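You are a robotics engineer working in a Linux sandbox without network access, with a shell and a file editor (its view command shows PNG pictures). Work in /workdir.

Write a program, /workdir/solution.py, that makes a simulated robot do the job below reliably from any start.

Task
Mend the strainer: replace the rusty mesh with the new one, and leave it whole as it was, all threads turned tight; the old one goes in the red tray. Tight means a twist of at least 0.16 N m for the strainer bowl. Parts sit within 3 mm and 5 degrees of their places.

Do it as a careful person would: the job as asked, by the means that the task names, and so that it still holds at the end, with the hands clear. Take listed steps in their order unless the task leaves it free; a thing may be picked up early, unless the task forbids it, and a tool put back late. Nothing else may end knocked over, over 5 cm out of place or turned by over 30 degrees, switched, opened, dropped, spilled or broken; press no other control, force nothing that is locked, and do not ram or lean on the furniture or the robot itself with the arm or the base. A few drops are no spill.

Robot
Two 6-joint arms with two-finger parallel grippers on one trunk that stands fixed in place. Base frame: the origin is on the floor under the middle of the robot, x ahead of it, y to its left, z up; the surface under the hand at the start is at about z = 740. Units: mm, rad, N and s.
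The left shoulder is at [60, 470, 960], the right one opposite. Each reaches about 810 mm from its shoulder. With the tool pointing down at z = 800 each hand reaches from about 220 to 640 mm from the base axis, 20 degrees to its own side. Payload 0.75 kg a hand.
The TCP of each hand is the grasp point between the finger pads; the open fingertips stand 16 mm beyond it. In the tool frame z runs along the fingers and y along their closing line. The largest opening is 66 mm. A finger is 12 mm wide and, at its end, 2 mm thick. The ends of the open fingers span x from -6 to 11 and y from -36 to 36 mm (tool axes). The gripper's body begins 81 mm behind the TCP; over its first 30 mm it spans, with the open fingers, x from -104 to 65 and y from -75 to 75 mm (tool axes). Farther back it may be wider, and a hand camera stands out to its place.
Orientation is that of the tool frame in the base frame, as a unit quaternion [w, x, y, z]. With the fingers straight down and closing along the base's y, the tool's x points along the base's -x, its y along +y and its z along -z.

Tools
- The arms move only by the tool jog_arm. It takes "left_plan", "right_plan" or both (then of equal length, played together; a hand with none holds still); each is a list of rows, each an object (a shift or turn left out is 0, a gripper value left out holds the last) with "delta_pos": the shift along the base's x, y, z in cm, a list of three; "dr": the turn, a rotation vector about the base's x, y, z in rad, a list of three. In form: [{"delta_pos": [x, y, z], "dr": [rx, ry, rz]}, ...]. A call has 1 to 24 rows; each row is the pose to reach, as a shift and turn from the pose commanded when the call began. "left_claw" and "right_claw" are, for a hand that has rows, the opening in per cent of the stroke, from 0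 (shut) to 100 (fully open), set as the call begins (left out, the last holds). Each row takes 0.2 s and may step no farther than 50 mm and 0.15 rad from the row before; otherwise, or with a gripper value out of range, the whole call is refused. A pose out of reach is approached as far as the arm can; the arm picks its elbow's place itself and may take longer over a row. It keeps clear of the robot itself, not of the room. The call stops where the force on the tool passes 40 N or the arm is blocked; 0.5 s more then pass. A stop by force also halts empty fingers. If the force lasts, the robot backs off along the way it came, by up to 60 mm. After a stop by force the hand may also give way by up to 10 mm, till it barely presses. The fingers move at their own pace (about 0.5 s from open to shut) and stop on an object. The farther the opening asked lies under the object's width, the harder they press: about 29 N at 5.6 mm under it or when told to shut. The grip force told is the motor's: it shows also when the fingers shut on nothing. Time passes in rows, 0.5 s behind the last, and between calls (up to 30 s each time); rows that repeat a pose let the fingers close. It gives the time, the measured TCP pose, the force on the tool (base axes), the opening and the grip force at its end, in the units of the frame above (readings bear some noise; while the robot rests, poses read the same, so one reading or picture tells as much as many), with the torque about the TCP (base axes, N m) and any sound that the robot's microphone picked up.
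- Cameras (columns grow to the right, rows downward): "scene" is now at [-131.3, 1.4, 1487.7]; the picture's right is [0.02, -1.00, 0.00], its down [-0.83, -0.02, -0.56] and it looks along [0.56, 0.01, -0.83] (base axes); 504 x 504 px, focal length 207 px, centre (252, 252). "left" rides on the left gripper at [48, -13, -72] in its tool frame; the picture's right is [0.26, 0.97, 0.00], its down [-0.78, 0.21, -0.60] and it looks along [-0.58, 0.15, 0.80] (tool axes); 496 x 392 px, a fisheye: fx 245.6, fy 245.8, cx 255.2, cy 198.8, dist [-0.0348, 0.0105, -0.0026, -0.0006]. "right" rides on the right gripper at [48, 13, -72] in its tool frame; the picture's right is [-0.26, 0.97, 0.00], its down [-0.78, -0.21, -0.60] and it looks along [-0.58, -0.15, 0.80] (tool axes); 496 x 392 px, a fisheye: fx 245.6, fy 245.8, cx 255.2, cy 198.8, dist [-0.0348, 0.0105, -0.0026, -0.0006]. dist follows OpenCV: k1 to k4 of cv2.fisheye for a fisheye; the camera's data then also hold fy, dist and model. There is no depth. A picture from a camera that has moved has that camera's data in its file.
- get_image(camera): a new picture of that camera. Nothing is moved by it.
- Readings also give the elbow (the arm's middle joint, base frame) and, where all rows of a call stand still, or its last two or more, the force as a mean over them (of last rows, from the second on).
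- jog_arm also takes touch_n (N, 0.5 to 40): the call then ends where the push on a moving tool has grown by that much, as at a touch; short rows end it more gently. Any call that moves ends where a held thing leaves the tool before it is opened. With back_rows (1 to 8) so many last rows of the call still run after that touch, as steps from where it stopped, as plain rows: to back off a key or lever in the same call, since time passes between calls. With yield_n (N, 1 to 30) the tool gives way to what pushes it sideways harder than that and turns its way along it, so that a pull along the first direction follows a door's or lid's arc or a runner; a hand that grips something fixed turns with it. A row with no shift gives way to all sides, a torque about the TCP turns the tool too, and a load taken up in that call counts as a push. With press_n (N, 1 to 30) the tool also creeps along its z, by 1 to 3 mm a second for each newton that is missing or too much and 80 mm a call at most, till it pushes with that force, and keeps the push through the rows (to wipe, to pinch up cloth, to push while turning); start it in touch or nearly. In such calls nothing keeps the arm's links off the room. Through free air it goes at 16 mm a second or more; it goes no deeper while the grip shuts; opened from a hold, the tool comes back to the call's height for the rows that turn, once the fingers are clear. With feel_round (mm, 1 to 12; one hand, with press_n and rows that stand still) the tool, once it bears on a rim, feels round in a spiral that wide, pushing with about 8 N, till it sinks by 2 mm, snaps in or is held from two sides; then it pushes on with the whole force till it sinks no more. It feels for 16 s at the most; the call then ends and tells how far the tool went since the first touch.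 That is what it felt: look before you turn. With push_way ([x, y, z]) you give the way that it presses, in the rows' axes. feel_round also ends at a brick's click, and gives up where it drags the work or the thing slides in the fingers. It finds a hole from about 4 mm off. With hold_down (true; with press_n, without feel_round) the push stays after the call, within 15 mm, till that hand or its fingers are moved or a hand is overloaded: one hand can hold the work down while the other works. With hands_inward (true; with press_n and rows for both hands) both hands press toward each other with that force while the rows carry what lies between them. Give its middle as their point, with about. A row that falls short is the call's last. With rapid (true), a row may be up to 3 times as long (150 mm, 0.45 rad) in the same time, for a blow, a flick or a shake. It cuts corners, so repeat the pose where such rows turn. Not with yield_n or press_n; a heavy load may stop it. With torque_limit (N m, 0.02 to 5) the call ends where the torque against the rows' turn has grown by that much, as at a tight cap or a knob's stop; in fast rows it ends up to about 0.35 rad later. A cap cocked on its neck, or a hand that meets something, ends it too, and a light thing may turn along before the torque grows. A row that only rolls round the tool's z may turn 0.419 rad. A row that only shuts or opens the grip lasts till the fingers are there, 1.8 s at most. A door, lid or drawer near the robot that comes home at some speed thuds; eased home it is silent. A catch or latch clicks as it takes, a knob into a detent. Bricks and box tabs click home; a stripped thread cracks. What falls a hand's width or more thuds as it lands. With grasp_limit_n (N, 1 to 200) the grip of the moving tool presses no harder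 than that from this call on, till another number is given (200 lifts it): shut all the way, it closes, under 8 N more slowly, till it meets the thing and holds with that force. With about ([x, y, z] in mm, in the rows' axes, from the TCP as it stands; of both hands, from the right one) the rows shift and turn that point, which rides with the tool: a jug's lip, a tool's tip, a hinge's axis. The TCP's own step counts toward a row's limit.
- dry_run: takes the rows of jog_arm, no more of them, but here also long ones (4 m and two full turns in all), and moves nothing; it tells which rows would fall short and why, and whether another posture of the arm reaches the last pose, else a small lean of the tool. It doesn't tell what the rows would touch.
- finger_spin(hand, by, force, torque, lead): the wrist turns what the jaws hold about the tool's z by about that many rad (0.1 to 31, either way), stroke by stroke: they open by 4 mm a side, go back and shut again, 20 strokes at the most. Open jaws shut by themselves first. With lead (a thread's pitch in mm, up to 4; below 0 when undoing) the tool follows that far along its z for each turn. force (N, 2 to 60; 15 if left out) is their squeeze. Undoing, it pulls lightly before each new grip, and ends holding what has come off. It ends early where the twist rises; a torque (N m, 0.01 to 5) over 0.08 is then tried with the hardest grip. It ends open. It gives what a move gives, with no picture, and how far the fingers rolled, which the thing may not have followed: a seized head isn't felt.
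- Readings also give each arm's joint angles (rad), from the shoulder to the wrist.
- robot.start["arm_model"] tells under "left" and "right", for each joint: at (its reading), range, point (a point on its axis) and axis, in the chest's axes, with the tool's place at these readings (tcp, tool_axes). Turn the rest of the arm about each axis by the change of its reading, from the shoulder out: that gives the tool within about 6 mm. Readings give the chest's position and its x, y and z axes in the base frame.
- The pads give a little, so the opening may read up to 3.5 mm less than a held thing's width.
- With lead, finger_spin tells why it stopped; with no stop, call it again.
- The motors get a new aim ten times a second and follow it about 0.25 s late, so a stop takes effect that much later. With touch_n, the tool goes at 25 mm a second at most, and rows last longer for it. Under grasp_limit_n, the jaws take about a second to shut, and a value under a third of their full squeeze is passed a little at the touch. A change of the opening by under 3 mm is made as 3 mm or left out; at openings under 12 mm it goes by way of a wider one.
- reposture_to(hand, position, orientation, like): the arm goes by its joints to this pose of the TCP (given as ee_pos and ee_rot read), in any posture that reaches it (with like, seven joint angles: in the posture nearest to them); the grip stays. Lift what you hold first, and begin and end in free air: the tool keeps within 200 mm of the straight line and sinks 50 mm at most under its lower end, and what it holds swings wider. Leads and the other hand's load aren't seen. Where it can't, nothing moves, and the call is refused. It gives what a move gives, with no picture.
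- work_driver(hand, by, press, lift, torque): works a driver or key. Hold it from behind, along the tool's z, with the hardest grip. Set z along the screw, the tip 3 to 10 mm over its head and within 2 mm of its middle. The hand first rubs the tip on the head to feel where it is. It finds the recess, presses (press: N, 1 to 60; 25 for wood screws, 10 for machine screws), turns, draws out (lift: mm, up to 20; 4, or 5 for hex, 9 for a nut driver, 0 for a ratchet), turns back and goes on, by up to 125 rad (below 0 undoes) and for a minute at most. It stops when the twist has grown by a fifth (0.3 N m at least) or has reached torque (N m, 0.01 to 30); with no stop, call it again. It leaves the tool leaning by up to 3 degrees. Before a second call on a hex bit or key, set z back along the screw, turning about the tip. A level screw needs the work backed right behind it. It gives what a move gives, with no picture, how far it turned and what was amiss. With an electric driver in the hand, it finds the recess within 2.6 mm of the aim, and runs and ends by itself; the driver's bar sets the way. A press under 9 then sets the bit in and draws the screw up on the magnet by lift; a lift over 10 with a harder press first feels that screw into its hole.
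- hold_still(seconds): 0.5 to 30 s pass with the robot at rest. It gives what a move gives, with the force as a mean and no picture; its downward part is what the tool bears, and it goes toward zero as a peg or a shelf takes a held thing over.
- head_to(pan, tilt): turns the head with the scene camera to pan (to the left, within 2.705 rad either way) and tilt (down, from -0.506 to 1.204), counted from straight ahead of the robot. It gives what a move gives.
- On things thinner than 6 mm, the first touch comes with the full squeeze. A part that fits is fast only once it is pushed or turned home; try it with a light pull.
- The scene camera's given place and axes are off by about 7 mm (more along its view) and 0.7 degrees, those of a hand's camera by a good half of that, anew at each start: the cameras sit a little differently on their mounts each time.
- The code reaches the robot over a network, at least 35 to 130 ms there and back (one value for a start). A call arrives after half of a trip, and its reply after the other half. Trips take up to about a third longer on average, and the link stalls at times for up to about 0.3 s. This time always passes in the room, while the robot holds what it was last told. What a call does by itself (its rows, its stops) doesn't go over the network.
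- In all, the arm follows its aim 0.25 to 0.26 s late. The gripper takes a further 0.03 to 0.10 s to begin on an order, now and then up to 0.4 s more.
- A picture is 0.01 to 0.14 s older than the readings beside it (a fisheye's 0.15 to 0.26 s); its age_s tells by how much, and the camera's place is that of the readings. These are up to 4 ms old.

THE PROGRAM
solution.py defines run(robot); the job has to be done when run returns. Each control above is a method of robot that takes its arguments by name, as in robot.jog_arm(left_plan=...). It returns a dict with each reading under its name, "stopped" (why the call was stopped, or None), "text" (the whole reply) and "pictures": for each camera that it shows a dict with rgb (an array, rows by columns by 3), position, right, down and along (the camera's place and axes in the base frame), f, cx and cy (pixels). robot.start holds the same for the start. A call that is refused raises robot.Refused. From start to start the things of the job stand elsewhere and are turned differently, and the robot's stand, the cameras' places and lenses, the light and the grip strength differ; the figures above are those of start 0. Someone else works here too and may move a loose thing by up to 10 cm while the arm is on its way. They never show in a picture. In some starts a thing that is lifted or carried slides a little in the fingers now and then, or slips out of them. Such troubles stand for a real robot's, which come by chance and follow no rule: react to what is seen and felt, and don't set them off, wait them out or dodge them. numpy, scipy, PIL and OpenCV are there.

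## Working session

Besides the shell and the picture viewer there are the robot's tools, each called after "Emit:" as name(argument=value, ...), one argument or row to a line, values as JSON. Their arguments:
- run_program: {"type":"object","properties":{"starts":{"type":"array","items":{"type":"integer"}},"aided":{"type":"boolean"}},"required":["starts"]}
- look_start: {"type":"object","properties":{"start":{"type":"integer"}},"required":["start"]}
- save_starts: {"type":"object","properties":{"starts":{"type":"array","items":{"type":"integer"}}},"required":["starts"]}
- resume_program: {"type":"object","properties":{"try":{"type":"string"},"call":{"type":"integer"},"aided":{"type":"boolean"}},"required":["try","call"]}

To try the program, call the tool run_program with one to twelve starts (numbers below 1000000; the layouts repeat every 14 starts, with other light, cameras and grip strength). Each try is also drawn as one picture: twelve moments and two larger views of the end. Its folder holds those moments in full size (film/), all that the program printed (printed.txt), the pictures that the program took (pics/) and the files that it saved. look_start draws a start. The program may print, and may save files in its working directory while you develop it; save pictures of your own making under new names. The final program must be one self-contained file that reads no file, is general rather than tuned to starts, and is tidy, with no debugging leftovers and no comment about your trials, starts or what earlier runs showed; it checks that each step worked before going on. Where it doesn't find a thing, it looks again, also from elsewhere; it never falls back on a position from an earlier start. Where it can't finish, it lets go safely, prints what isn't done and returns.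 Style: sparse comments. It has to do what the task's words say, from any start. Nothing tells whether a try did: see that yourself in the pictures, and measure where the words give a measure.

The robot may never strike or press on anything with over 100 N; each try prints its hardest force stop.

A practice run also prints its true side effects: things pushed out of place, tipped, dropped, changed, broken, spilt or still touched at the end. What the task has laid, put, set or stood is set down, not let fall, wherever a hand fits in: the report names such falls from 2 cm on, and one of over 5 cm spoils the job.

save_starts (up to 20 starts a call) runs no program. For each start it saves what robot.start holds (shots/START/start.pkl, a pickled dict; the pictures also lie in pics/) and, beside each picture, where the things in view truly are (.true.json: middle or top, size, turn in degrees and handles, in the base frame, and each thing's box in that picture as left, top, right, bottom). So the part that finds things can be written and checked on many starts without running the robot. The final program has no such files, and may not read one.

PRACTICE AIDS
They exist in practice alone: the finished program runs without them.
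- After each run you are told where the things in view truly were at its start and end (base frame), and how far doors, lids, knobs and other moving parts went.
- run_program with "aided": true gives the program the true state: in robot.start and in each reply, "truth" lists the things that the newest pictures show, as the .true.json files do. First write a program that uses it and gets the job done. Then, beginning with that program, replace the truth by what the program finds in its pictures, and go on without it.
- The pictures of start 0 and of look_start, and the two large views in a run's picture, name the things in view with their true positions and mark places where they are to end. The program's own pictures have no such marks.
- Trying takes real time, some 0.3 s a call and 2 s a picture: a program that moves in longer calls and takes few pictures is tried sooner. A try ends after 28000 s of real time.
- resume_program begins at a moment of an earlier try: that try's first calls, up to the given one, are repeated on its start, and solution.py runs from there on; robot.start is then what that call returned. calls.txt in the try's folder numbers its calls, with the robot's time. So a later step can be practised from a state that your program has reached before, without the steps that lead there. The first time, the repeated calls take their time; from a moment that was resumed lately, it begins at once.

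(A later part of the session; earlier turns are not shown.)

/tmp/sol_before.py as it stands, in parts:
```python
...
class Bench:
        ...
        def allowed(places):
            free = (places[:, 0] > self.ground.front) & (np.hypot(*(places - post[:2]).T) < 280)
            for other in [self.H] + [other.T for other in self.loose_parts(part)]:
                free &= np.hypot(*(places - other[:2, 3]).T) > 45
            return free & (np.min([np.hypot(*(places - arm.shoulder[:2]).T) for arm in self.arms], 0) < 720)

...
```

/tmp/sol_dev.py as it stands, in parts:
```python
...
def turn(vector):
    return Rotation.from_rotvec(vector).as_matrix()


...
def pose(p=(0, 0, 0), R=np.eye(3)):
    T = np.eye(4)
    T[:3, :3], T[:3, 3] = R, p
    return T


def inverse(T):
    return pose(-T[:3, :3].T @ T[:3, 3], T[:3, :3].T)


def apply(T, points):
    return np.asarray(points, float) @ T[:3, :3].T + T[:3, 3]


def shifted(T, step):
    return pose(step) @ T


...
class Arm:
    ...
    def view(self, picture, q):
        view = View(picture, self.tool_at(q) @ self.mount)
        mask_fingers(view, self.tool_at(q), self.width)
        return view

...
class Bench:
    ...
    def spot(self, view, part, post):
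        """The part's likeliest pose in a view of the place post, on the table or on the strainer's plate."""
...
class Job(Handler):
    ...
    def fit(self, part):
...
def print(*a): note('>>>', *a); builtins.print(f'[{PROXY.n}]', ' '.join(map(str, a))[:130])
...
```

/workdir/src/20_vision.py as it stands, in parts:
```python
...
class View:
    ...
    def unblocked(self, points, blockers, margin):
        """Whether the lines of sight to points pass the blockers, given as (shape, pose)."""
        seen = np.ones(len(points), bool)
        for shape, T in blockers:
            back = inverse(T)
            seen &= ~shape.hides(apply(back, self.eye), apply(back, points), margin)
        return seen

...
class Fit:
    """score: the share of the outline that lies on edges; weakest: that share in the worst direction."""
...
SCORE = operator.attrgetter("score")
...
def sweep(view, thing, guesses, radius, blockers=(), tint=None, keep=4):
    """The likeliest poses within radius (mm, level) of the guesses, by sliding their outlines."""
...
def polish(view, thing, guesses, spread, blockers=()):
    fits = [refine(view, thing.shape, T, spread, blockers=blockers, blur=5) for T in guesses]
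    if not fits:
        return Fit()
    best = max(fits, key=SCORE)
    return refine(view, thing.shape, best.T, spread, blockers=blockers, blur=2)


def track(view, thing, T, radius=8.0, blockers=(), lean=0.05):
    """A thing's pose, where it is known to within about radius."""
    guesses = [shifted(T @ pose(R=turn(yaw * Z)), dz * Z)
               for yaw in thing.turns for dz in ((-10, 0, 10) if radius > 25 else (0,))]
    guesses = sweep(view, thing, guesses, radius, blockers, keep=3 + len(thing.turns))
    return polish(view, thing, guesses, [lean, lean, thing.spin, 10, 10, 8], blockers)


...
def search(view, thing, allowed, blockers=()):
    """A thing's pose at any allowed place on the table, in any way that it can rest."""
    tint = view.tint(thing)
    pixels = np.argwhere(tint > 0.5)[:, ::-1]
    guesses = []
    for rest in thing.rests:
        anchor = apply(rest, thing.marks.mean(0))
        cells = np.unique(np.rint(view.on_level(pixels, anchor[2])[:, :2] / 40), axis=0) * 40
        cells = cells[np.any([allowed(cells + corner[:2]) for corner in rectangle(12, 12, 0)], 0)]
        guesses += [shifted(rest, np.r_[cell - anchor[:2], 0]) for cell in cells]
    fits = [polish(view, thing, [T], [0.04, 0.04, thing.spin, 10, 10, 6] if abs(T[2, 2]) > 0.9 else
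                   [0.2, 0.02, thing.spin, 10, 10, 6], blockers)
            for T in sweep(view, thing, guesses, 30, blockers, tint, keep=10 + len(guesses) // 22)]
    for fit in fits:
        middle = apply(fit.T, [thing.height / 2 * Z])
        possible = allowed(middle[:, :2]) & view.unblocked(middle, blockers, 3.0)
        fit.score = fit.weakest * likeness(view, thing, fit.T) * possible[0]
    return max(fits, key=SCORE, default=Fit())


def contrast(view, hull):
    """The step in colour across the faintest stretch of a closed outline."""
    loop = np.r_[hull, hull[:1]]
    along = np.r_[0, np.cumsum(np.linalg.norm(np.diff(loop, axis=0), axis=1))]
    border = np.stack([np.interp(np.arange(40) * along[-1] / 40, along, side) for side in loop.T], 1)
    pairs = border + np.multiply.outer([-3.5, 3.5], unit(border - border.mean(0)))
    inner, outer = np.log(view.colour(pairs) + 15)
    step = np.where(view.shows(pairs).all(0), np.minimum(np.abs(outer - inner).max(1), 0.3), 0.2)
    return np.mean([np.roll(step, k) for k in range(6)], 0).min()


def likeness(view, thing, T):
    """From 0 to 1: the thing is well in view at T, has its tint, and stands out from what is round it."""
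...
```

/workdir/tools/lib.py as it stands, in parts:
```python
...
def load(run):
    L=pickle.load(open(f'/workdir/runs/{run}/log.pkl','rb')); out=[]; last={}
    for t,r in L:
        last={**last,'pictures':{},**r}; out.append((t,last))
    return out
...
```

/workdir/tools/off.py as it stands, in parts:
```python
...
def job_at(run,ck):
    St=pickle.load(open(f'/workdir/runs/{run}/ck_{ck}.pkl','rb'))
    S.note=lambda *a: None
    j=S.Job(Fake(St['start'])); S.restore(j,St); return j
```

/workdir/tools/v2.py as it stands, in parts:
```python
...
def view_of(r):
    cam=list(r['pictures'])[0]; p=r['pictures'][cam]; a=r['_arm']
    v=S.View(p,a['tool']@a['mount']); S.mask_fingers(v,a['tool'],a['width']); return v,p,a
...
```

```bash
cd /workdir && cat src/70_job.py
```

```text
# ---------------------------------------------------------------- the job

THREAD = 6 * math.pi
ROLL = 2.8
STIFF, TIGHT = 0.42, 0.5


class Job(Handler):
    def __init__(self, robot):
        super().__init__(robot)
        self.screwed = THREAD

    def see_both(self, view):
        """Measure the held part and the head in one picture."""
        part = self.right.held
        self.see_held(self.right, view)
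        self.see_head(view, [] if part in self.stack else [(part.shape, part.T)])
        note("rel", part.name, (inverse(self.H) @ part.T)[:3, 3])

    def count_as_on(self, part):
        """Note that the part now rests loosely on the head."""
        self.stack.append(part)
        part.level = part.loose
        if part is self.bowl:
            self.screwed = 0.0

    def count_turn(self, by):
        self.screwed = max(0.0, self.screwed + by)
        self.bowl.level = np.interp(self.screwed, [0, THREAD], [self.bowl.loose, self.bowl.seat])

    def foot_height(self):
        return apply(inverse(self.H) @ self.right.tool, self.right.grasp[:3, 3])[2]

    def lift_clear(self, part):
        """Draw the held part straight up along the head's axis."""
        arm = self.right
        for height in (part.entry + 4, part.clear + 15):
            if self.foot_height() < height - 3:
                rel = inverse(self.H) @ arm.tool @ arm.grasp
                G = shifted(arm.tool, self.H[:3, :3] @ (height * Z - apply(rel, part.hold * Z) + part.hold * Z))
                arm.move(arm.in_reach(G), step=8, free=False)
                note("lifted", height - self.foot_height())

    def steady(self, part):
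        """Hold the head down by a corner of its plate with the left hand, well away from the part."""
        arm, above = self.left, apply(self.H, (part.level + part.hold + 90) * Z)

        def worth(G):
            gap = np.linalg.norm(apply(G, HAND) - above, axis=1).min()
            return min(1, 2 * arm.comfort(G), self.clearance(G, fingers=SHUT) / 10) * min(gap, 140)

        poses = [hand_pose(corner, arm.outward(corner) + swing, tilt) @ pose(R=turn(roll * Z))
                 for corner in apply(grounded(self.H), rectangle(71, 46, PLATE))
                 for swing in (0, 0.4, -0.4, 0.8, -0.8, 1.2, -1.2) for tilt in (0.45, 0.6, 0.75, 0.3)
                 for roll in (1.6, -1.6, 2.6, -2.6)]
        poses = [G for G in sorted(poses, key=worth, reverse=True)[:20] if worth(G) > 50 and self.way(arm, G)]
        if not poses:
            raise Trouble("the left hand cannot get at the strainer's plate")
        note("steady", worth(poses[0]), apply(inverse(grounded(self.H)) @ poses[0], TIP), math.acos(-poses[0][2, 2]))
        arm.grip(0)
        self.travel(arm, shifted(poses[0], 15 * Z))
        self.steadied = True
        arm.move(shifted(poses[0], -3 * Z), step=4, free=False)
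        for force in (5, 10, 15):
            arm.push(-force * Z)
            note("bear", arm.miss(poses[0], TIP))
        if abs(arm.miss(poses[0], TIP)[2]) > 9:
            raise Trouble("the left hand missed the strainer's plate")

    def let_up(self):
        if self.steadied:
            self.rest(self.right)
            self.rest(self.left)
            self.steadied = False

    def unsnap(self):
        """Pull at a snapped part harder and harder; False if it holds, or brings the head up with it."""
        arm, start = self.right, self.foot_height()
        heavy, give = (21, 5) if self.steadied else (15, 1.5)
        self.link.sounds = ""
        for force in np.arange(3.5, 27, 2.5):
            arm.push(force * Z)
            risen = self.foot_height() - start
            note("pull", force, risen)
            if "pop" in self.link.sounds or force < heavy and risen > 5:
                return True
            if force > heavy and risen > give:
                break
        return False

    def comes_free(self):
        """Lift a loose part a little, and a little more; False if it stays down."""
        G, start = self.right.tool, self.foot_height()
        for height in (8, 12, 16):
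            self.right.move(shifted(G, height * Z), step=3, free=False)
            note("pull", height, self.foot_height() - start)
            if self.foot_height() > start + 5:
                return True
        return False

    def take_off(self, part, later=()):
        arm = self.right
        if part.stuck:
            self.steady(part)
        self.see_both(self.pick_upright(arm, part, [*self.head_places(part), *later]))
        if not (self.unsnap() if part.snaps else self.comes_free()):
            arm.push(-2 * Z)
            part.stuck = part.snaps
            if part is self.bowl:
                self.count_turn(1.0)
            raise Trouble(f"the {part.name} does not come off")
        self.stack.remove(part)
        self.see_both(arm.look())
        self.lift_clear(part)
        self.let_up()

    def remove(self, part):
        if part in self.stack:
            self.take_off(part)
            self.park(self.right)

    def grip_bowl(self, roll):
        """Turn the open hand to this roll, centre it on the bowl and shut it."""
        arm = self.right

        def centred(view):
            R = aligned(arm.tool, -Z)[:3, :3]
            return arm.in_reach(pose(apply(self.see_head(view), (SEAT + 60) * Z), R))

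        arm.grip(arm.STROKE)
        arm.roll(roll - arm.q[5])
        self.align(arm, centred, 1.5, np.zeros(3), upward=7)
        if not arm.close_on(self.bowl.width):
            raise Trouble("the fingers missed the bowl")

    def reach_for_bowl(self):
        arm = self.right

        def grip(T):
            point = apply(T, 60 * Z)
            return arm.in_reach(pose(point, attitude(arm.outward(point))))

        self.hover(arm, self.bowl, grip)
        arm.move(grip(self.bowl.T))

    def leave_bowl(self):
        self.right.relax()
        self.right.grip(self.right.STROKE)
        self.right.roll(-self.right.q[5])
        self.rise(self.right, 75)

    def undo_stroke(self, gently):
        """Turn the bowl back by one stroke; gives the turn, or 0 if the bowl resists."""
        arm = self.right
        self.grip_bowl(ROLL)
        before = arm.q[5]
        try:
            if gently and arm.roll(-0.45, 0.05) > STIFF:
                return 0.0
            arm.roll(-ROLL - arm.q[5], 0.3, torque_limit=STIFF)
        except Stopped:
            return 0.0
        finally:
            self.count_turn(arm.q[5] - before)
        return before - arm.q[5]

    def unscrew(self):
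        self.reach_for_bowl()
        needed, done = self.screwed + 3, 0.0
        while done < needed:
            turned = self.undo_stroke(gently=not done)
            note("stroke", turned, self.link.readings["right_moment"][2])
            if not turned:
                break
            done += turned
        self.leave_bowl()

    def remove_bowl(self):
        if self.bowl in self.stack and self.screwed > 0:
            self.unscrew()
        self.remove(self.bowl)

    def in_tray(self, part):
        return part in self.loose_parts() and in_rectangle(part.middle, self.tray.T, 55, 45)

    def tray_floor(self):
        return at_height(self.tray.T[:3, 3], TABLE + 4)

    def discard(self):
        arm, part = self.right, self.old
        if self.in_tray(part):
            return
        (self.take_off if part in self.stack else self.take_up)(part, [self.tray_floor()])
        for _ in range(3):
            place, swing = self.choose(arm, [self.tray_floor()], -10)
            self.travel(arm, self.holding_at(arm, place + 50 * Z, swing=swing))
            view = arm.look()
            if self.sees_tray(view, [(part.shape, self.see_held(arm, view))]):
                break
            self.tray.T = self.scan(self.tray)[1]
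        else:
            raise Trouble("the tray is not where it seems to be")
        self.set_down(arm, self.tray_floor(), swing)
        if not self.in_tray(part):
            raise Trouble("the rusty mesh is not in the tray")

    def take_up(self, part, later=()):
        self.make_handy(part)
        self.pick_upright(self.right, part, later or self.head_places(part))
        self.rise(self.right, 30)

    def hold_over(self, height, tolerance):
        """Bring the held part's foot onto the head's axis at this height."""
        arm = self.right

        def goal(view=None):
            if view:
                self.see_both(view)
            return self.holding_at(arm, apply(self.H, height * Z), self.H[:3, 2])

        arm.move(goal())
        self.align(arm, goal, tolerance, arm.grasp[:3, 3])

    def lower_onto(self, part):
        """Lower the held part in stages, circling wider and wider where it sticks; True once it is down."""
        arm = self.right
        stages = {max(height, part.loose - 3) for height in (part.entry - 6, part.entry - 15, 0)}
        for stage in sorted(stages, reverse=True):
            rel = inverse(self.H) @ arm.tool @ arm.grasp
            guided = rel[2, 3] < part.entry
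            step = at_height(-apply(rel, guided * part.hold * Z), stage - rel[2, 3])
            goal = shifted(arm.tool, self.H[:3, :3] @ step)
            for radius in (0, 2, 3.5) if guided else (0, 2, 3.5, 5):
                circle = [shifted(goal, radius * heading(k * math.pi / 5)) for k in range(11 if radius else 0)]
                arm.move(*circle, goal, step=6, free=False)
                note("work", stage, radius, self.foot_height())
                if self.foot_height() < max(stage + 3, part.loose + 4.5):
                    break
            else:
                return False
            self.see_both(arm.look())
        return True

    def put_on(self, part):
        arm = self.right
        self.take_up(part)
        self.travel(arm, self.holding_at(arm, apply(self.H, (part.clear + 20) * Z)))
        self.hold_over(part.clear + 12, 2.5)
        for _ in range(3):
            self.hold_over(part.entry + 5, 1.3)
            if self.lower_onto(part):
                return self.count_as_on(part)
            self.see_both(arm.look())
        raise Trouble(f"the {part.name} does not go on")

    def press_home(self, part):
        """Press the gripped part harder and harder until it snaps in; else try it with a light pull."""
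        arm = self.right
        self.link.sounds = ""
        for force in np.arange(5, 31, 2.5):
            arm.push(-force * Z)
            note("press", force, self.foot_height())
            if "snap" in self.link.sounds:
                return
        home = self.foot_height()
        arm.push(4 * Z)
        if self.foot_height() > home + 2.5:
            arm.push(-2 * Z)
            raise Trouble(f"the {part.name} does not snap in")

    def fit(self, part):
        arm = self.right
        if part not in self.stack:
            self.put_on(part)
        elif part.snaps:
            self.pick_upright(arm, part, self.head_places(part))
        if part.snaps:
            self.press_home(part)
            part.level = part.seat
        if arm.held:
            self.release(arm)
        self.see_head(arm.look())

    def screw_stroke(self):
        """Turn the bowl on by one stroke, the slower the nearer the thread's end; True once it is tight."""
        arm, twist, firm = self.right, 0.0, 0.0
        self.grip_bowl(-ROLL)
        arm.push(-3 * Z)
        while arm.q[5] < ROLL - (0 if twist > 0.15 else 0.1):
            before = arm.q[5]
            step = 0.03 if twist > 0.15 else 0.12 if self.screwed > THREAD - 1.8 else 0.9
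            twist = arm.roll(min(step, ROLL + 0.05 - before), 0.3)
            self.count_turn(arm.q[5] - before)
            firm = firm + step if twist > 0.15 else 0.0
            note("screw", self.screwed, twist)
            if twist > TIGHT or firm > 0.8 and twist > 0.25:
                return True
        return False

    def fit_bowl(self):
        if self.bowl not in self.stack:
            self.fit(self.bowl)
        self.reach_for_bowl()
        tight = False
        while not tight and self.screwed < THREAD + 8:
            tight = self.screw_stroke()
        self.leave_bowl()
        if not tight or self.screwed < THREAD - 3:
            self.remove_bowl()
            raise Trouble("the bowl did not take the thread")

    def finish(self):
        self.see_head(self.look_down(self.H[:3, 3], 90, 200))
        view = self.look_down(self.old.middle, 50, 110)
        if not self.sees_tray(view, [(TUBE, self.see_part(view, self.old))]):
            self.tray.T = self.scan(self.tray)[1]
        self.discard()
        for arm in self.arms:
            self.rest(arm)

    def free_hands(self):
        """Leave both hands empty and up, with what they held set down."""
        for arm in self.arms:
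            part = arm.held
            if part and not arm.holds:
                part.T, part.lost, arm.held = arm.tool @ arm.grasp, True, None
            elif part in self.stack:
                self.release(arm)
            elif part:
                if flat(arm.tool[:3, 3] - self.H[:3, 3]) < 50:
                    self.lift_clear(part)
                self.let_up()
                self.park(arm)
            if apply(arm.tool, TIP)[2] < TABLE + 200:
                arm.grip(arm.STROKE)
                self.rise(arm, TABLE + 200 - apply(arm.tool, TIP)[2])
            self.let_up()

    def lies_seated(self, part):
        """Whether a part that slipped over the head has dropped onto its seat."""
        if part.T is None or flat(part.middle - self.H[:3, 3]) > 50:
            return False
        view = self.look_down(self.H[:3, 3], 70, 190)
        T = self.see_head(view, [(part.shape, self.H @ pose(part.loose * Z))]) @ pose(part.loose * Z)
        fit = track(view, part, T, 3, lean=0.03)
        note("seated", fit.p - T[:3, 3], fit.score, fit.weakest)
        return fit.weakest > SURE and np.linalg.norm(fit.p - T[:3, 3]) < 8

    def recover(self):
        """Free the hands and find again whatever has moved."""
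        self.free_hands()
        if not self.surveyed:
            self.survey()
        if self.head_lost:
            self.locate_head()
        for part in self.parts:
            if part.lost and part not in self.stack:
                if self.lies_seated(part):
                    self.count_as_on(part)
                else:
                    self.locate(part)
            part.lost = False

    def attempt(self, name, step):
        for retry in range(6):
            try:
                if retry:
                    self.recover()
                step()
                return True
            except Trouble as trouble:
                print(f"While {name}: {trouble}.")
        return False

    def give_up(self):
        try:
            self.free_hands()
            for arm in self.arms:
                self.rest(arm)
        except Trouble as trouble:
            print(f"While letting go: {trouble}.")

    def steps(self):
        return [("finding the strainer", self.survey),
                ("sighting it with the left hand", lambda: self.calibrate(self.left)),
                ("sighting it with the right hand", lambda: self.calibrate(self.right)),
                ("fetching the new mesh", lambda: self.make_handy(self.new)),
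                ("taking off the cover", lambda: self.remove(self.cover)),
                ("taking off the bowl", self.remove_bowl),
                ("taking off the keeper", lambda: self.remove(self.keeper)),
                ("putting the rusty mesh in the tray", self.discard),
                ("putting on the new mesh", lambda: self.fit(self.new)),
                ("pressing on the keeper", lambda: self.fit(self.keeper)),
                ("screwing on the bowl", self.fit_bowl),
                ("pressing on the cover", lambda: self.fit(self.cover)),
                ("checking the work", self.finish)]


def run(robot):
    job = Job(robot)
    steps = job.steps()
    for k, (name, step) in enumerate(steps):
        if not job.attempt(name, step):
            job.give_up()
            print("Not done:", "; ".join(name for name, _ in steps[k:]) + ".")
            return
    print("The strainer is mended.")
```

```bash
cd /workdir && cat build.sh tools/retest.py tools/off.py src/x5.py; cat /tmp/t.py; cat /tmp/re.log; cat tools/lib.py | head -60
```

```text
#!/bin/sh
# usage: build.sh [dev files...]   (no arguments: production build without note lines)
cd /workdir
if [ $# -gt 0 ]; then cat src/[0-9][0-9]_*.py src/dev_proxy.py > solution.py; for f in "$@"; do cat src/$f.py >> solution.py; done
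else cat src/[0-9][0-9]_*.py | grep -v -E '^ *note\(' > solution.py; fi
python3 -m py_compile solution.py
"""re-run spot() on all labelled views. usage: retest.py k n"""
import sys; sys.path.insert(0,'/workdir/tools')
from cand2 import *
cv2.setNumThreads(1); k,n=map(int,sys.argv[1:3]); out=[]
for f in sorted(glob.glob('/workdir/sets/views/*.pkl'))[k::n]:
    for o in pickle.load(open(f,'rb')):
        j,v,p,a=setup(o); part=getattr(j,names[o['name']]); fit=j.spot(v,part,o['post']); c,tilt=true_place(o,o['name'],a)
        out.append(dict(run=o['run'],i=o['i'],name=o['name'],c=c,tilt=tilt,T=fit.T,mid=S.apply(fit.T,part.height/2*S.Z),s=fit.score,old=o['old'],olds=o['score']))
pickle.dump(out,open(f'/tmp/re_{k}.pkl','wb'))
"""offline job from a checkpoint"""
import sys,time,pickle; sys.path.insert(0,'/workdir/tools')
from dl import *
import solution as S
def job_at(run,ck):
    St=pickle.load(open(f'/workdir/runs/{run}/ck_{ck}.pkl','rb'))
    S.note=lambda *a: None
    j=S.Job(Fake(St['start'])); S.restore(j,St); return j
RESUME = ('039_start302', 294)
plain_body = body
def body(job):
    job.link.readings.update({k: v for k, v in PROXY._r.start.items() if k != 'pictures'})
    a = job.right; a.aim = (a.q + a.hung(a.q)) / 2; job.left.aim = job.left.hung(job.left.q)
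    note('cover was', job.cover.T[:3, 3], 'H', job.H[:3, 3], 'width', a.width)
    job.cover.T = pose(job.H[:3, 3] + [531 - 376, -181 + 51, 0])
    job.bowl.T = pose(apply(a.tool, TIP) - 50 * Z); job.bowl.lost = True
    job.link.call('hold_still', seconds=3); job.link.picture('scene'); tr('bowl')
    first = [True]
    def step():
        if first: first.pop(); raise Trouble('slip')
        job.fit(job.bowl)
    note('result', job.attempt('bowl', step)); job.link.picture('scene'); tr('bowl')
import sys; sys.path.insert(0,'/workdir/tools')
from off import *; from v4 import *
L=load('040_start302'); j=job_at('039_start302',294); part=j.bowl; ims=[]
for i in (313,316,319,357,360,363,366,395,398,404,410,413,424):
    v,p,a=view_of(L[i-294][1]); al=lambda q: S.apart(q,np.array([478,148.]))<70
    f=S.search(v,part,al); row='%d %.2f'%(i,f.score)
    for opts in ((0,),(-.2,.2)):
        best=None
        for pitch in opts:
            for flip in (0,):
                M=S.pose(46*S.Z); T=S.shifted(f.T@M@S.pose(R=S.turn(pitch*S.Y))@S.inverse(M),0*S.Z); T=S.shifted(T,(770-S.apply(T,46*S.Z)[2])*S.Z) if pitch else T
                g=S.track(v,part,T,8,lean=.15); s=g.weakest*S.likeness(v,part,g.T)
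                if best is None or s>best[0]: best=(s,g)
        row+=' | %.2f %s'%(best[0],best[1].axis)
    T=S.pose([457,193,781],S.turn(S.between(S.Z,S.unit(np.array([22.2,-51.5,-11.9]))))); g=S.track(v,part,T,10,lean=.1); print(row,'true %.2f like %.2f'%(g.weakest,S.likeness(v,part,g.T)))
    if i in (319,360,398,413): im=p['rgb'].copy(); dots(im,v.outline(part.shape,g.T)[1][::2],(255,0,0),1,.5); ims.append(label(im,i))
mont(ims,4)
import pickle, math, sys
import numpy as np, cv2
from scipy.spatial.transform import Rotation as Rot
from scipy.optimize import least_squares
sys.path.insert(0,'/workdir/src')
from dev_base import mat, rotv, tool, DOWN
def load(run):
    L=pickle.load(open(f'/workdir/runs/{run}/log.pkl','rb')); out=[]; last={}
    for t,r in L:
        last={**last,'pictures':{},**r}; out.append((t,last))
    return out
def camR(p): 
    M=np.array([p['right'],p['down'],p['along']]).T
    u,_,v=np.linalg.svd(M); return u@v
def proj(p,X,R=None,t=None):
    R=camR(p) if R is None else R; t=np.array(p['position']) if t is None else t
    q=(np.asarray(X,float)-t)@R
    if 'dist' in p:
        r=np.hypot(q[...,0],q[...,1])+1e-12; th=np.arctan2(r,q[...,2]); k=p['dist']; t2=th*th
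        d=th*(1+t2*(k[0]+t2*(k[1]+t2*(k[2]+t2*k[3]))))/r
        return np.stack([p['cx']+p['f']*q[...,0]*d,p['cy']+p['fy']*q[...,1]*d],-1)
    return np.stack([p['cx']+p['f']*q[...,0]/q[...,2],p['cy']+p['f']*q[...,1]/q[...,2]],-1)
def ray(p,uv):
    uv=np.asarray(uv,float)
    x=(uv[...,0]-p['cx'])/p['f']; y=(uv[...,1]-p['cy'])/p.get('fy',p['f'])
    if 'dist' in p:
        d=np.hypot(x,y)+1e-12; th=d.copy(); k=p['dist']
        for i in range(8):
            t2=th*th; th=d/(1+t2*(k[0]+t2*(k[1]+t2*(k[2]+t2*k[3]))))
        return np.stack([np.sin(th)*x/d,np.sin(th)*y/d,np.cos(th)],-1)
    v=np.stack([x,y,np.ones_like(x)],-1); return v/np.linalg.norm(v,axis=-1,keepdims=True)
def circ(c,r,n=60):
    a=np.linspace(0,2*np.pi,n); return np.array(c)+r*np.stack([np.cos(a),np.sin(a),0*a],1)
def rect(c,yaw,sx,sy,n=15):
    P=np.array([[1,1,0],[-1,1,0],[-1,-1,0],[1,-1,0],[1,1,0]])*[sx/2,sy/2,0]
    P=np.concatenate([np.linspace(P[i],P[i+1],n) for i in range(4)])
    return P@rotv([0,0,yaw]).T+c
def up(p,s=3): return cv2.resize(np.ascontiguousarray(p['rgb']),None,fx=s,fy=s,interpolation=cv2.INTER_CUBIC)
def line(im,uv,col,s=3):
    cv2.polylines(im,[np.round(((uv+.5)*s-.5)*16).astype(np.int32)],False,col,1,cv2.LINE_AA,4)
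def dots(im,uv,col,s=3,r=1):
    for q in np.reshape(uv,(-1,2)):
        if np.all(np.abs(q)<5000): cv2.circle(im,tuple(np.round(((q+.5)*s-.5)*16).astype(int).tolist()),int(r*16),col,-1,cv2.LINE_AA,4)
def mont(ims,cols,out='/tmp/m.png'):
    h=max(i.shape[0] for i in ims); w=max(i.shape[1] for i in ims)
    W=np.zeros((h*((len(ims)+cols-1)//cols),w*cols,3),np.uint8)
    for i,im in enumerate(ims): W[(i//cols)*h:(i//cols)*h+im.shape[0],(i%cols)*w:(i%cols)*w+im.shape[1]]=im
    cv2.imwrite(out,W[...,::-1])
def pics(log,cam):
    return [(i,r,r['pictures'][cam]) for i,(t,r) in enumerate(log) if cam in r.get('pictures',{})]
def label(im,t):
    cv2.putText(im,str(t),(4,16),cv2.FONT_HERSHEY_SIMPLEX,.55,(255,255,0),1,cv2.LINE_AA); return im
```

```bash
cd /workdir && cat tools/cand2.py; ls sets/views | wc -l; python3 - <<'E'
import pickle,glob
n=0
for f in sorted(glob.glob('/workdir/sets/views/*.pkl')):
    L=pickle.load(open(f,'rb')); n+=len(L); print(f.split('/')[-1],len(L),end='; ')
print(n)
E
```

```text
"""label all search candidates in sets/views -> sets/cand_<k>.pkl. usage: cand2.py k n"""
import sys,os; sys.path.insert(0,'/workdir/tools')
from off import *; from v4 import *
import glob
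names={'cover':'cover','bowl':'bowl','keeper':'keeper','rusty mesh':'old','new mesh':'new'}
TN={'cover':'strainer cover','bowl':'strainer bowl','keeper':'mesh keeper','rusty mesh':'rusty mesh','new mesh':'new mesh'}
def setup(o):
    r=o['r']; a=r['_arm']; p=r['pictures'][a['side']]
    if p['rgb'].ndim<3: p['rgb']=cv2.imdecode(p['rgb'],cv2.IMREAD_COLOR)
    v,p,a=view_of(r); j=job_at(o['run'],o['ck']); j.H=a['H']; j.stack=[q for n in a['stack'] for q in j.parts if q.name==n]
    for q in j.parts: q.T=a['parts'][q.name]; q.lost=False; q.failures=[]
    g=j.ground
    if not hasattr(g,'side'): g.front,g.side=g.points[g.room>0,:2].min(0)
    return j,v,p,a
def true_place(o,name,a):
    t=o['truth']
    if TN[name] in t and 'strainer head' in t:
        d=a['H'][:3,3]-t['strainer head']['centre']; d[2]=0
        return np.array(t[TN[name]]['centre'])+d,t[TN[name]]['tilt']
    return None,None
if __name__=='__main__':
    cv2.setNumThreads(1); k,n=map(int,sys.argv[1:3]); out=[]; got=[]; pol=S.polish
    def spy(*a,**kw): f=pol(*a,**kw); got.append((f,a[0].T[2,3])); return f
    S.polish=spy
    for f in sorted(glob.glob('/workdir/sets/views/*.pkl'))[k::n]:
        for o in pickle.load(open(f,'rb')):
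            if o['name'] in ('cover','keeper'): continue
            j,v,p,a=setup(o); part=getattr(j,names[o['name']]); got.clear(); j.spot(v,part,o['post'])
            c,tilt=true_place(o,o['name'],a)
            fits=[(S.shifted(g.T,(v.T[2,3]-z)*S.Z),g.score,g.weakest) for g,z in got if g.score>.4]
            out.append(dict(run=o['run'],i=o['i'],name=o['name'],c=c,tilt=tilt,fits=fits))
        pickle.dump(out,open(f'/workdir/sets/cand_{k}.pkl','wb'))
    print('done',len(out))
46
030_start100.pkl 4; 030_start104.pkl 4; 030_start106.pkl 2; 030_start109.pkl 2; 030_start111.pkl 3; 031_start104.pkl 2; 031_start108.pkl 2; 031_start112.pkl 2; 031_start113.pkl 16; 031_start115.pkl 2; 031_start117.pkl 2; 031_start119.pkl 2; 031_start124.pkl 2; 031_start130.pkl 4; 032_start111.pkl 4; 032_start113.pkl 2; 032_start130.pkl 2; 033_start140.pkl 2; 033_start142.pkl 12; 033_start144.pkl 6; 033_start145.pkl 6; 033_start147.pkl 13; 033_start149.pkl 17; 033_start152.pkl 6; 034_start140.pkl 16; 034_start142.pkl 14; 034_start153.pkl 14; 034_start155.pkl 17; 035_start196.pkl 2; 035_start197.pkl 2; 035_start198.pkl 2; 035_start202.pkl 2; 035_start203.pkl 2; 035_start204.pkl 4; 035_start205.pkl 2; 035_start207.pkl 2; 035_start208.pkl 18; 035_start209.pkl 2; 036_start211.pkl 25; 036_start212.pkl 15; 036_start215.pkl 28; 036_start219.pkl 25; 036_start220.pkl 25; 039_start302.pkl 2; 039_start309.pkl 2; 039_start311.pkl 23; 363
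```

```bash
cd /workdir && python3 - <<'E'
import re
p='src/20_vision.py'; s=open(p).read()
old=s[s.index("    fits = [polish(view, thing, [T], [0.04, 0.04, thing.spin, 10, 10, 6] if abs"):s.index("def contrast(view, hull):")]
new='''
    def judged(fit, trust=1.0):
        middle = apply(fit.T, [thing.height / 2 * Z])
        possible = allowed(middle[:, :2]) & view.unblocked(middle, blockers, 3.0)
        return Fit(fit.T, trust * fit.weakest * likeness(view, thing, fit.T) * possible[0])

    fits = [judged(polish(view, thing, [T], [0.04, 0.04, thing.spin, 10, 10, 6] if abs(T[2, 2]) > 0.9 else
                          [0.2, 0.02, thing.spin, 10, 10, 6], blockers))
            for T in sweep(view, thing, guesses, 30, blockers, tint, keep=10 + len(guesses) // 22)]
    fallen = max((fit for fit in fits if abs(fit.T[2, 2]) < 0.2), key=SCORE, default=Fit())
    if 0.35 < fallen.score < 0.7:
        fits += [judged(track(view, thing, T, 8, blockers, lean=0.15), 0.95) for T in propped(thing, fallen.T)]
    return max(fits, key=SCORE, default=Fit())


def propped(thing, T):
    """Poses like the lying pose T, either way round and with either end raised, as on the edge of a board."""
    middle = pose(thing.height / 2 * Z)
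    return [shifted(T @ middle @ pose(R=turn(flip * X) @ turn(pitch * Y)) @ inverse(middle), 5 * Z)
            for flip in (0, math.pi) for pitch in (-0.2, 0.2)]


'''
s=s.replace(old,new); open(p,'w').write(s)
E
sed -n '/^def search/,/^def contrast/p' src/20_vision.py; ls -la /tmp/re_0.pkl; ps aux | grep retest | head -2
```

```text
def search(view, thing, allowed, blockers=()):
    """A thing's pose at any allowed place on the table, in any way that it can rest."""
    tint = view.tint(thing)
    pixels = np.argwhere(tint > 0.5)[:, ::-1]
    guesses = []
    for rest in thing.rests:
        anchor = apply(rest, thing.marks.mean(0))
        cells = np.unique(np.rint(view.on_level(pixels, anchor[2])[:, :2] / 40), axis=0) * 40
        cells = cells[np.any([allowed(cells + corner[:2]) for corner in rectangle(12, 12, 0)], 0)]
        guesses += [shifted(rest, np.r_[cell - anchor[:2], 0]) for cell in cells]

    def judged(fit, trust=1.0):
        middle = apply(fit.T, [thing.height / 2 * Z])
        possible = allowed(middle[:, :2]) & view.unblocked(middle, blockers, 3.0)
        return Fit(fit.T, trust * fit.weakest * likeness(view, thing, fit.T) * possible[0])

    fits = [judged(polish(view, thing, [T], [0.04, 0.04, thing.spin, 10, 10, 6] if abs(T[2, 2]) > 0.9 else
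                          [0.2, 0.02, thing.spin, 10, 10, 6], blockers))
            for T in sweep(view, thing, guesses, 30, blockers, tint, keep=10 + len(guesses) // 22)]
    fallen = max((fit for fit in fits if abs(fit.T[2, 2]) < 0.2), key=SCORE, default=Fit())
    if 0.35 < fallen.score < 0.7:
        fits += [judged(track(view, thing, T, 8, blockers, lean=0.15), 0.95) for T in propped(thing, fallen.T)]
    return max(fits, key=SCORE, default=Fit())


def propped(thing, T):
    """Poses like the lying pose T, either way round and with either end raised, as on the edge of a board."""
    middle = pose(thing.height / 2 * Z)
    return [shifted(T @ middle @ pose(R=turn(flip * X) @ turn(pitch * Y)) @ inverse(middle), 5 * Z)
            for flip in (0, math.pi) for pitch in (-0.2, 0.2)]


def contrast(view, hull):
-rw-r--r-- 1 agent agent 143021 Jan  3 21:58 /tmp/re_0.pkl
agent     3493  0.0  0.0   4320  2692 ?        S    21:59   0:00 grep retest
```

```bash
cd /workdir && cp /tmp/re_0.pkl /tmp/base_re.pkl && ./build.sh none && cat > /tmp/t.py <<'E'
import sys; sys.path.insert(0,'/workdir/tools')
from off import *; from v4 import *
L=load('040_start302'); j=job_at('039_start302',294); part=j.bowl; ims=[]
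for i in (313,316,319,357,360,363,366,395,398,404,410,413,424):
    v,p,a=view_of(L[i-294][1]); t=time.time()
    f=j.spot(v,part,np.array([478,148.,740])); print(i,'%.2f'%f.score,np.round(S.apply(f.T,46*S.Z)),np.round(f.T[:3,2],2),'%.1fs'%(time.time()-t))
E
python3 /tmp/t.py
cat > tools/rescore.py <<'E'
import pickle,sys,numpy as np
R=[o for f in sys.argv[1:] for o in pickle.load(open(f,'rb'))]
def good(o,m): return o['c'] is not None and m is not None and np.hypot(*(np.array(m)-o['c'])[:2])<30
for name in ('new mesh','rusty mesh','bowl','keeper','cover'):
    Q=[o for o in R if o['name']==name and o['c'] is not None]
    t=[o['s'] for o in Q if good(o,o['mid'])]; f=[o['s'] for o in Q if not good(o,o['mid'])]
    print(name,len(Q),'true',len(t),'>.5/.55/.66',[sum(s>x for s in t) for x in (.5,.55,.66)],'false',len(f),[sum(s>x for s in f) for x in (.5,.55,.66)])
for o in R:
    if o['c'] is not None and not good(o,o['mid']) and o['s']>.55: print('FALSE',o['run'],o['i'],o['name'],np.round(o['mid']),np.round(o['c']),'%.2f'%o['s'],np.round(o['T'][:3,2],2),'old %.2f'%o['olds'])
E
python3 tools/rescore.py /tmp/base_re.pkl
```

```text
313 0.66 [476. 150. 770.] [ 0.4 -0.9 -0.2] 12.2s
316 0.62 [476. 151. 770.] [ 0.4 -0.9 -0.2] 12.0s
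319 0.71 [474. 151. 771.] [ 0.4 -0.9 -0.2] 12.7s
357 0.61 [486. 146. 752.] [ 0.3 -0.9 -0. ] 13.4s
360 0.68 [474. 151. 771.] [ 0.4 -0.9 -0.2] 13.0s
363 0.68 [481. 146. 767.] [ 0.4 -0.9 -0.2] 11.8s
366 0.64 [475. 151. 771.] [ 0.4 -0.9 -0.2] 12.5s
395 0.58 [475. 151. 771.] [ 0.4 -0.9 -0.2] 12.4s
398 0.67 [475. 151. 771.] [ 0.4 -0.9 -0.2] 13.4s
404 0.68 [474. 151. 771.] [ 0.4 -0.9 -0.2] 12.8s
410 0.66 [475. 151. 771.] [ 0.4 -0.9 -0.2] 13.2s
413 0.70 [475. 151. 771.] [ 0.4 -0.9 -0.2] 13.1s
424 0.68 [475. 152. 772.] [ 0.4 -0.9 -0.2] 13.1s
new mesh 109 true 83 >.5/.55/.66 [np.int64(83), np.int64(82), np.int64(74)] false 26 [np.int64(7), np.int64(4), np.int64(2)]
rusty mesh 8 true 8 >.5/.55/.66 [np.int64(8), np.int64(8), np.int64(8)] false 0 [0, 0, 0]
bowl 93 true 27 >.5/.55/.66 [np.int64(19), np.int64(18), np.int64(15)] false 66 [np.int64(2), np.int64(0), np.int64(0)]
keeper 60 true 16 >.5/.55/.66 [np.int64(14), np.int64(14), np.int64(13)] false 44 [np.int64(1), np.int64(0), np.int64(0)]
cover 55 true 20 >.5/.55/.66 [np.int64(20), np.int64(19), np.int64(18)] false 35 [np.int64(0), np.int64(0), np.int64(0)]
FALSE 033_start142 245 new mesh [285. -33. 766.] [311.  35. 766.] 0.72 [0.   0.01 1.  ] old 0.72
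FALSE 033_start142 249 new mesh [286. -32. 765.] [311.  35. 766.] 0.80 [-0.    0.01  1.  ] old 0.80
FALSE 039_start311 69 new mesh [384. -93. 772.] [292. 210. 754.] 0.56 [ 0.85 -0.52 -0.02] old 0.63
FALSE 039_start311 87 new mesh [391. -97. 771.] [292. 210. 754.] 0.58 [ 0.84 -0.54  0.  ] old 0.59
```

```bash
cd /workdir && ./build.sh none && (OMP_NUM_THREADS=1 nohup python3 tools/retest.py 0 2 > /tmp/re0.log 2>&1 &) ; (OMP_NUM_THREADS=1 nohup python3 tools/retest.py 1 2 > /tmp/re1.log 2>&1 &) ; sleep 8; cp -r src keep/src_041; cat src/dev_proxy.py
```

```text
# ======== dev only ========
import pickle, time, traceback
np.set_printoptions(precision=1, suppress=True, linewidth=200)
RESUME = None
Fit.axis = property(lambda s: s.T[:3, 2])
class Proxy:
    def __init__(s, robot):
        s._r = robot; s.start = robot.start; s.Refused = robot.Refused; s.truth = {}; s.base = 0; s.clock = 0
        s.log = [('start', s.pack(s.start))]; s._note(s.start)
    def pack(s, r):
        r = dict(r); r['pictures'] = {k: {**p, 'rgb': cv2.imencode('.png', np.asarray(p['rgb']))[1]} for k, p in (r.get('pictures') or {}).items()}
        return r
    def _note(s, r):
        for t in r.get('truth') or []: s.truth[t['name']] = t
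        s.clock = r.get('clock', s.clock)
    def __getattr__(s, name):
        f = getattr(s._r, name)
        def g(**kw):
            snap = JOB and copy.deepcopy(snapshot(JOB, True))
            r = f(**kw); s._note(r); p = s.pack(r); p['_snap'] = snap; p['_call'] = (name, kw); s.log.append((name, p))
            if name == 'get_image' and JOB and kw['camera'] != 'scene':
                a = getattr(JOB, kw['camera'])
                p['_arm'] = dict(tool=a.tool, mount=a.mount, width=a.width, grasp=a.grasp, held=a.held and a.held.name, H=JOB.H, stack=[x.name for x in JOB.stack], parts={x.name: x.T for x in JOB.parts}, side=kw['camera'])
            extra = {k: v for k, v in r.items() if v and k != 'pictures' and any(w in k for w in ('sound', 'stopped', 'heard'))} if name != 'get_image' else {}
            if extra: note('!!', {k: v for k, v in extra.items() if k in ('stopped', 'heard')})
            return r
        return g
    @property
    def n(s): return s.base + len(s.log) - 1
    def save(s): pickle.dump(s.log, open('log.pkl', 'wb'))
def fmt(x):
    if isinstance(x, (float, np.floating)): return '%.3g' % x if abs(x) < 100 else '%.1f' % x
    if isinstance(x, (tuple, list)): return '(' + ' '.join(map(fmt, x)) + ')'
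    return str(x)
JOB = PROXY = None
import builtins
def note(*a):
    with open('notes.txt', 'a') as f: builtins.print(f'[{PROXY.n} {PROXY.clock:.0f}s]', *map(fmt, a), file=f)
def print(*a): note('>>>', *a); builtins.print(f'[{PROXY.n}]', ' '.join(map(str, a))[:130])
def tr(*names): note('TRUE', *[(n, t['centre'], t['yaw'], t['tilt']) for n, t in PROXY.truth.items() if any(k in n for k in names) and 'centre' in t])
def snapshot(job, light=False):
    nm = lambda v: ('@', v.name) if isinstance(v, Thing) else [nm(x) for x in v] if isinstance(v, list) else v
    things = {t.name: {k: getattr(t, k) for k in ('T', 'lost', 'level', 'stuck', 'failures') if hasattr(t, k)} for t in job.parts + [job.tray]}
    arms = {a.side: {k: nm(v) for k, v in vars(a).items() if k != 'link'} for a in (job.left, job.right)}
    own = {k: nm(v) for k, v in vars(job).items() if not isinstance(v, (Thing, Arm, Link, Ground)) and k not in ('parts', 'arms')}
    if light: return dict(things=things, arms=arms, own=own)
    return dict(things=things, arms=arms, own=own, ground=job.ground and vars(job.ground), readings={k: v for k, v in job.link.readings.items() if k not in ('pictures', 'truth')}, start=FIRST)
def restore(job, S):
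    by = {t.name: t for t in job.parts + [job.tray]}
    un = lambda v: by[v[1]] if isinstance(v, tuple) and len(v) == 2 and isinstance(v[0], str) and v[0] == '@' else [un(x) for x in v] if isinstance(v, list) else v
    for n, d in S['things'].items(): vars(by[n]).update(d)
    for n, d in S['arms'].items(): vars(getattr(job, n)).update({k: un(v) for k, v in d.items()})
    vars(job).update({k: un(v) for k, v in S['own'].items()}); job.link.readings.update(S['readings'])
    if S['ground']: job.ground = Ground.__new__(Ground); vars(job.ground).update(S['ground'])
def mark(tag):
    pickle.dump(snapshot(JOB), open(f'ck_{PROXY.n}.pkl', 'wb')); note('=====', tag)
def run(robot):
    global JOB, PROXY, FIRST
    PROXY = Proxy(robot); S = None
    FIRST = {**robot.start, 'pictures': {k: {**p, 'rgb': None} for k, p in robot.start.get('pictures', {}).items()}}
    if RESUME:
        import glob
        d = f'/workdir/runs/{RESUME[0]}'; cks = sorted(int(f.split('_')[-1][:-4]) for f in glob.glob(d + '/ck_*.pkl')); ck = max(c for c in cks if c <= RESUME[1])
        S = pickle.load(open(f'{d}/ck_{ck}.pkl', 'rb')); PROXY.start = FIRST = S['start']; PROXY.base = RESUME[1]
        if ck != RESUME[1]:
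            L = pickle.load(open(d + '/log.pkl', 'rb')); k = RESUME[1] - cks[0]
            for n, r in L[1:k + 1]: S['readings'].update({a: b for a, b in r.items() if a not in ('pictures', 'truth') and a[0] != '_'})
            S.update(L[k + 1][1].get('_snap') or {}); del L
    JOB = Job(PROXY)
    if S: restore(JOB, S)
    try: body(JOB)
    finally: PROXY.save()
def body(job):
    steps = job.steps()
    for k in range(getattr(job, 'done', 0), len(steps)):
        job.done = k; mark(steps[k][0])
        if not job.attempt(*steps[k]): job.give_up(); print('NOT DONE', steps[k][0]); return
        tr('head')
    job.done = len(steps); mark('end')
```

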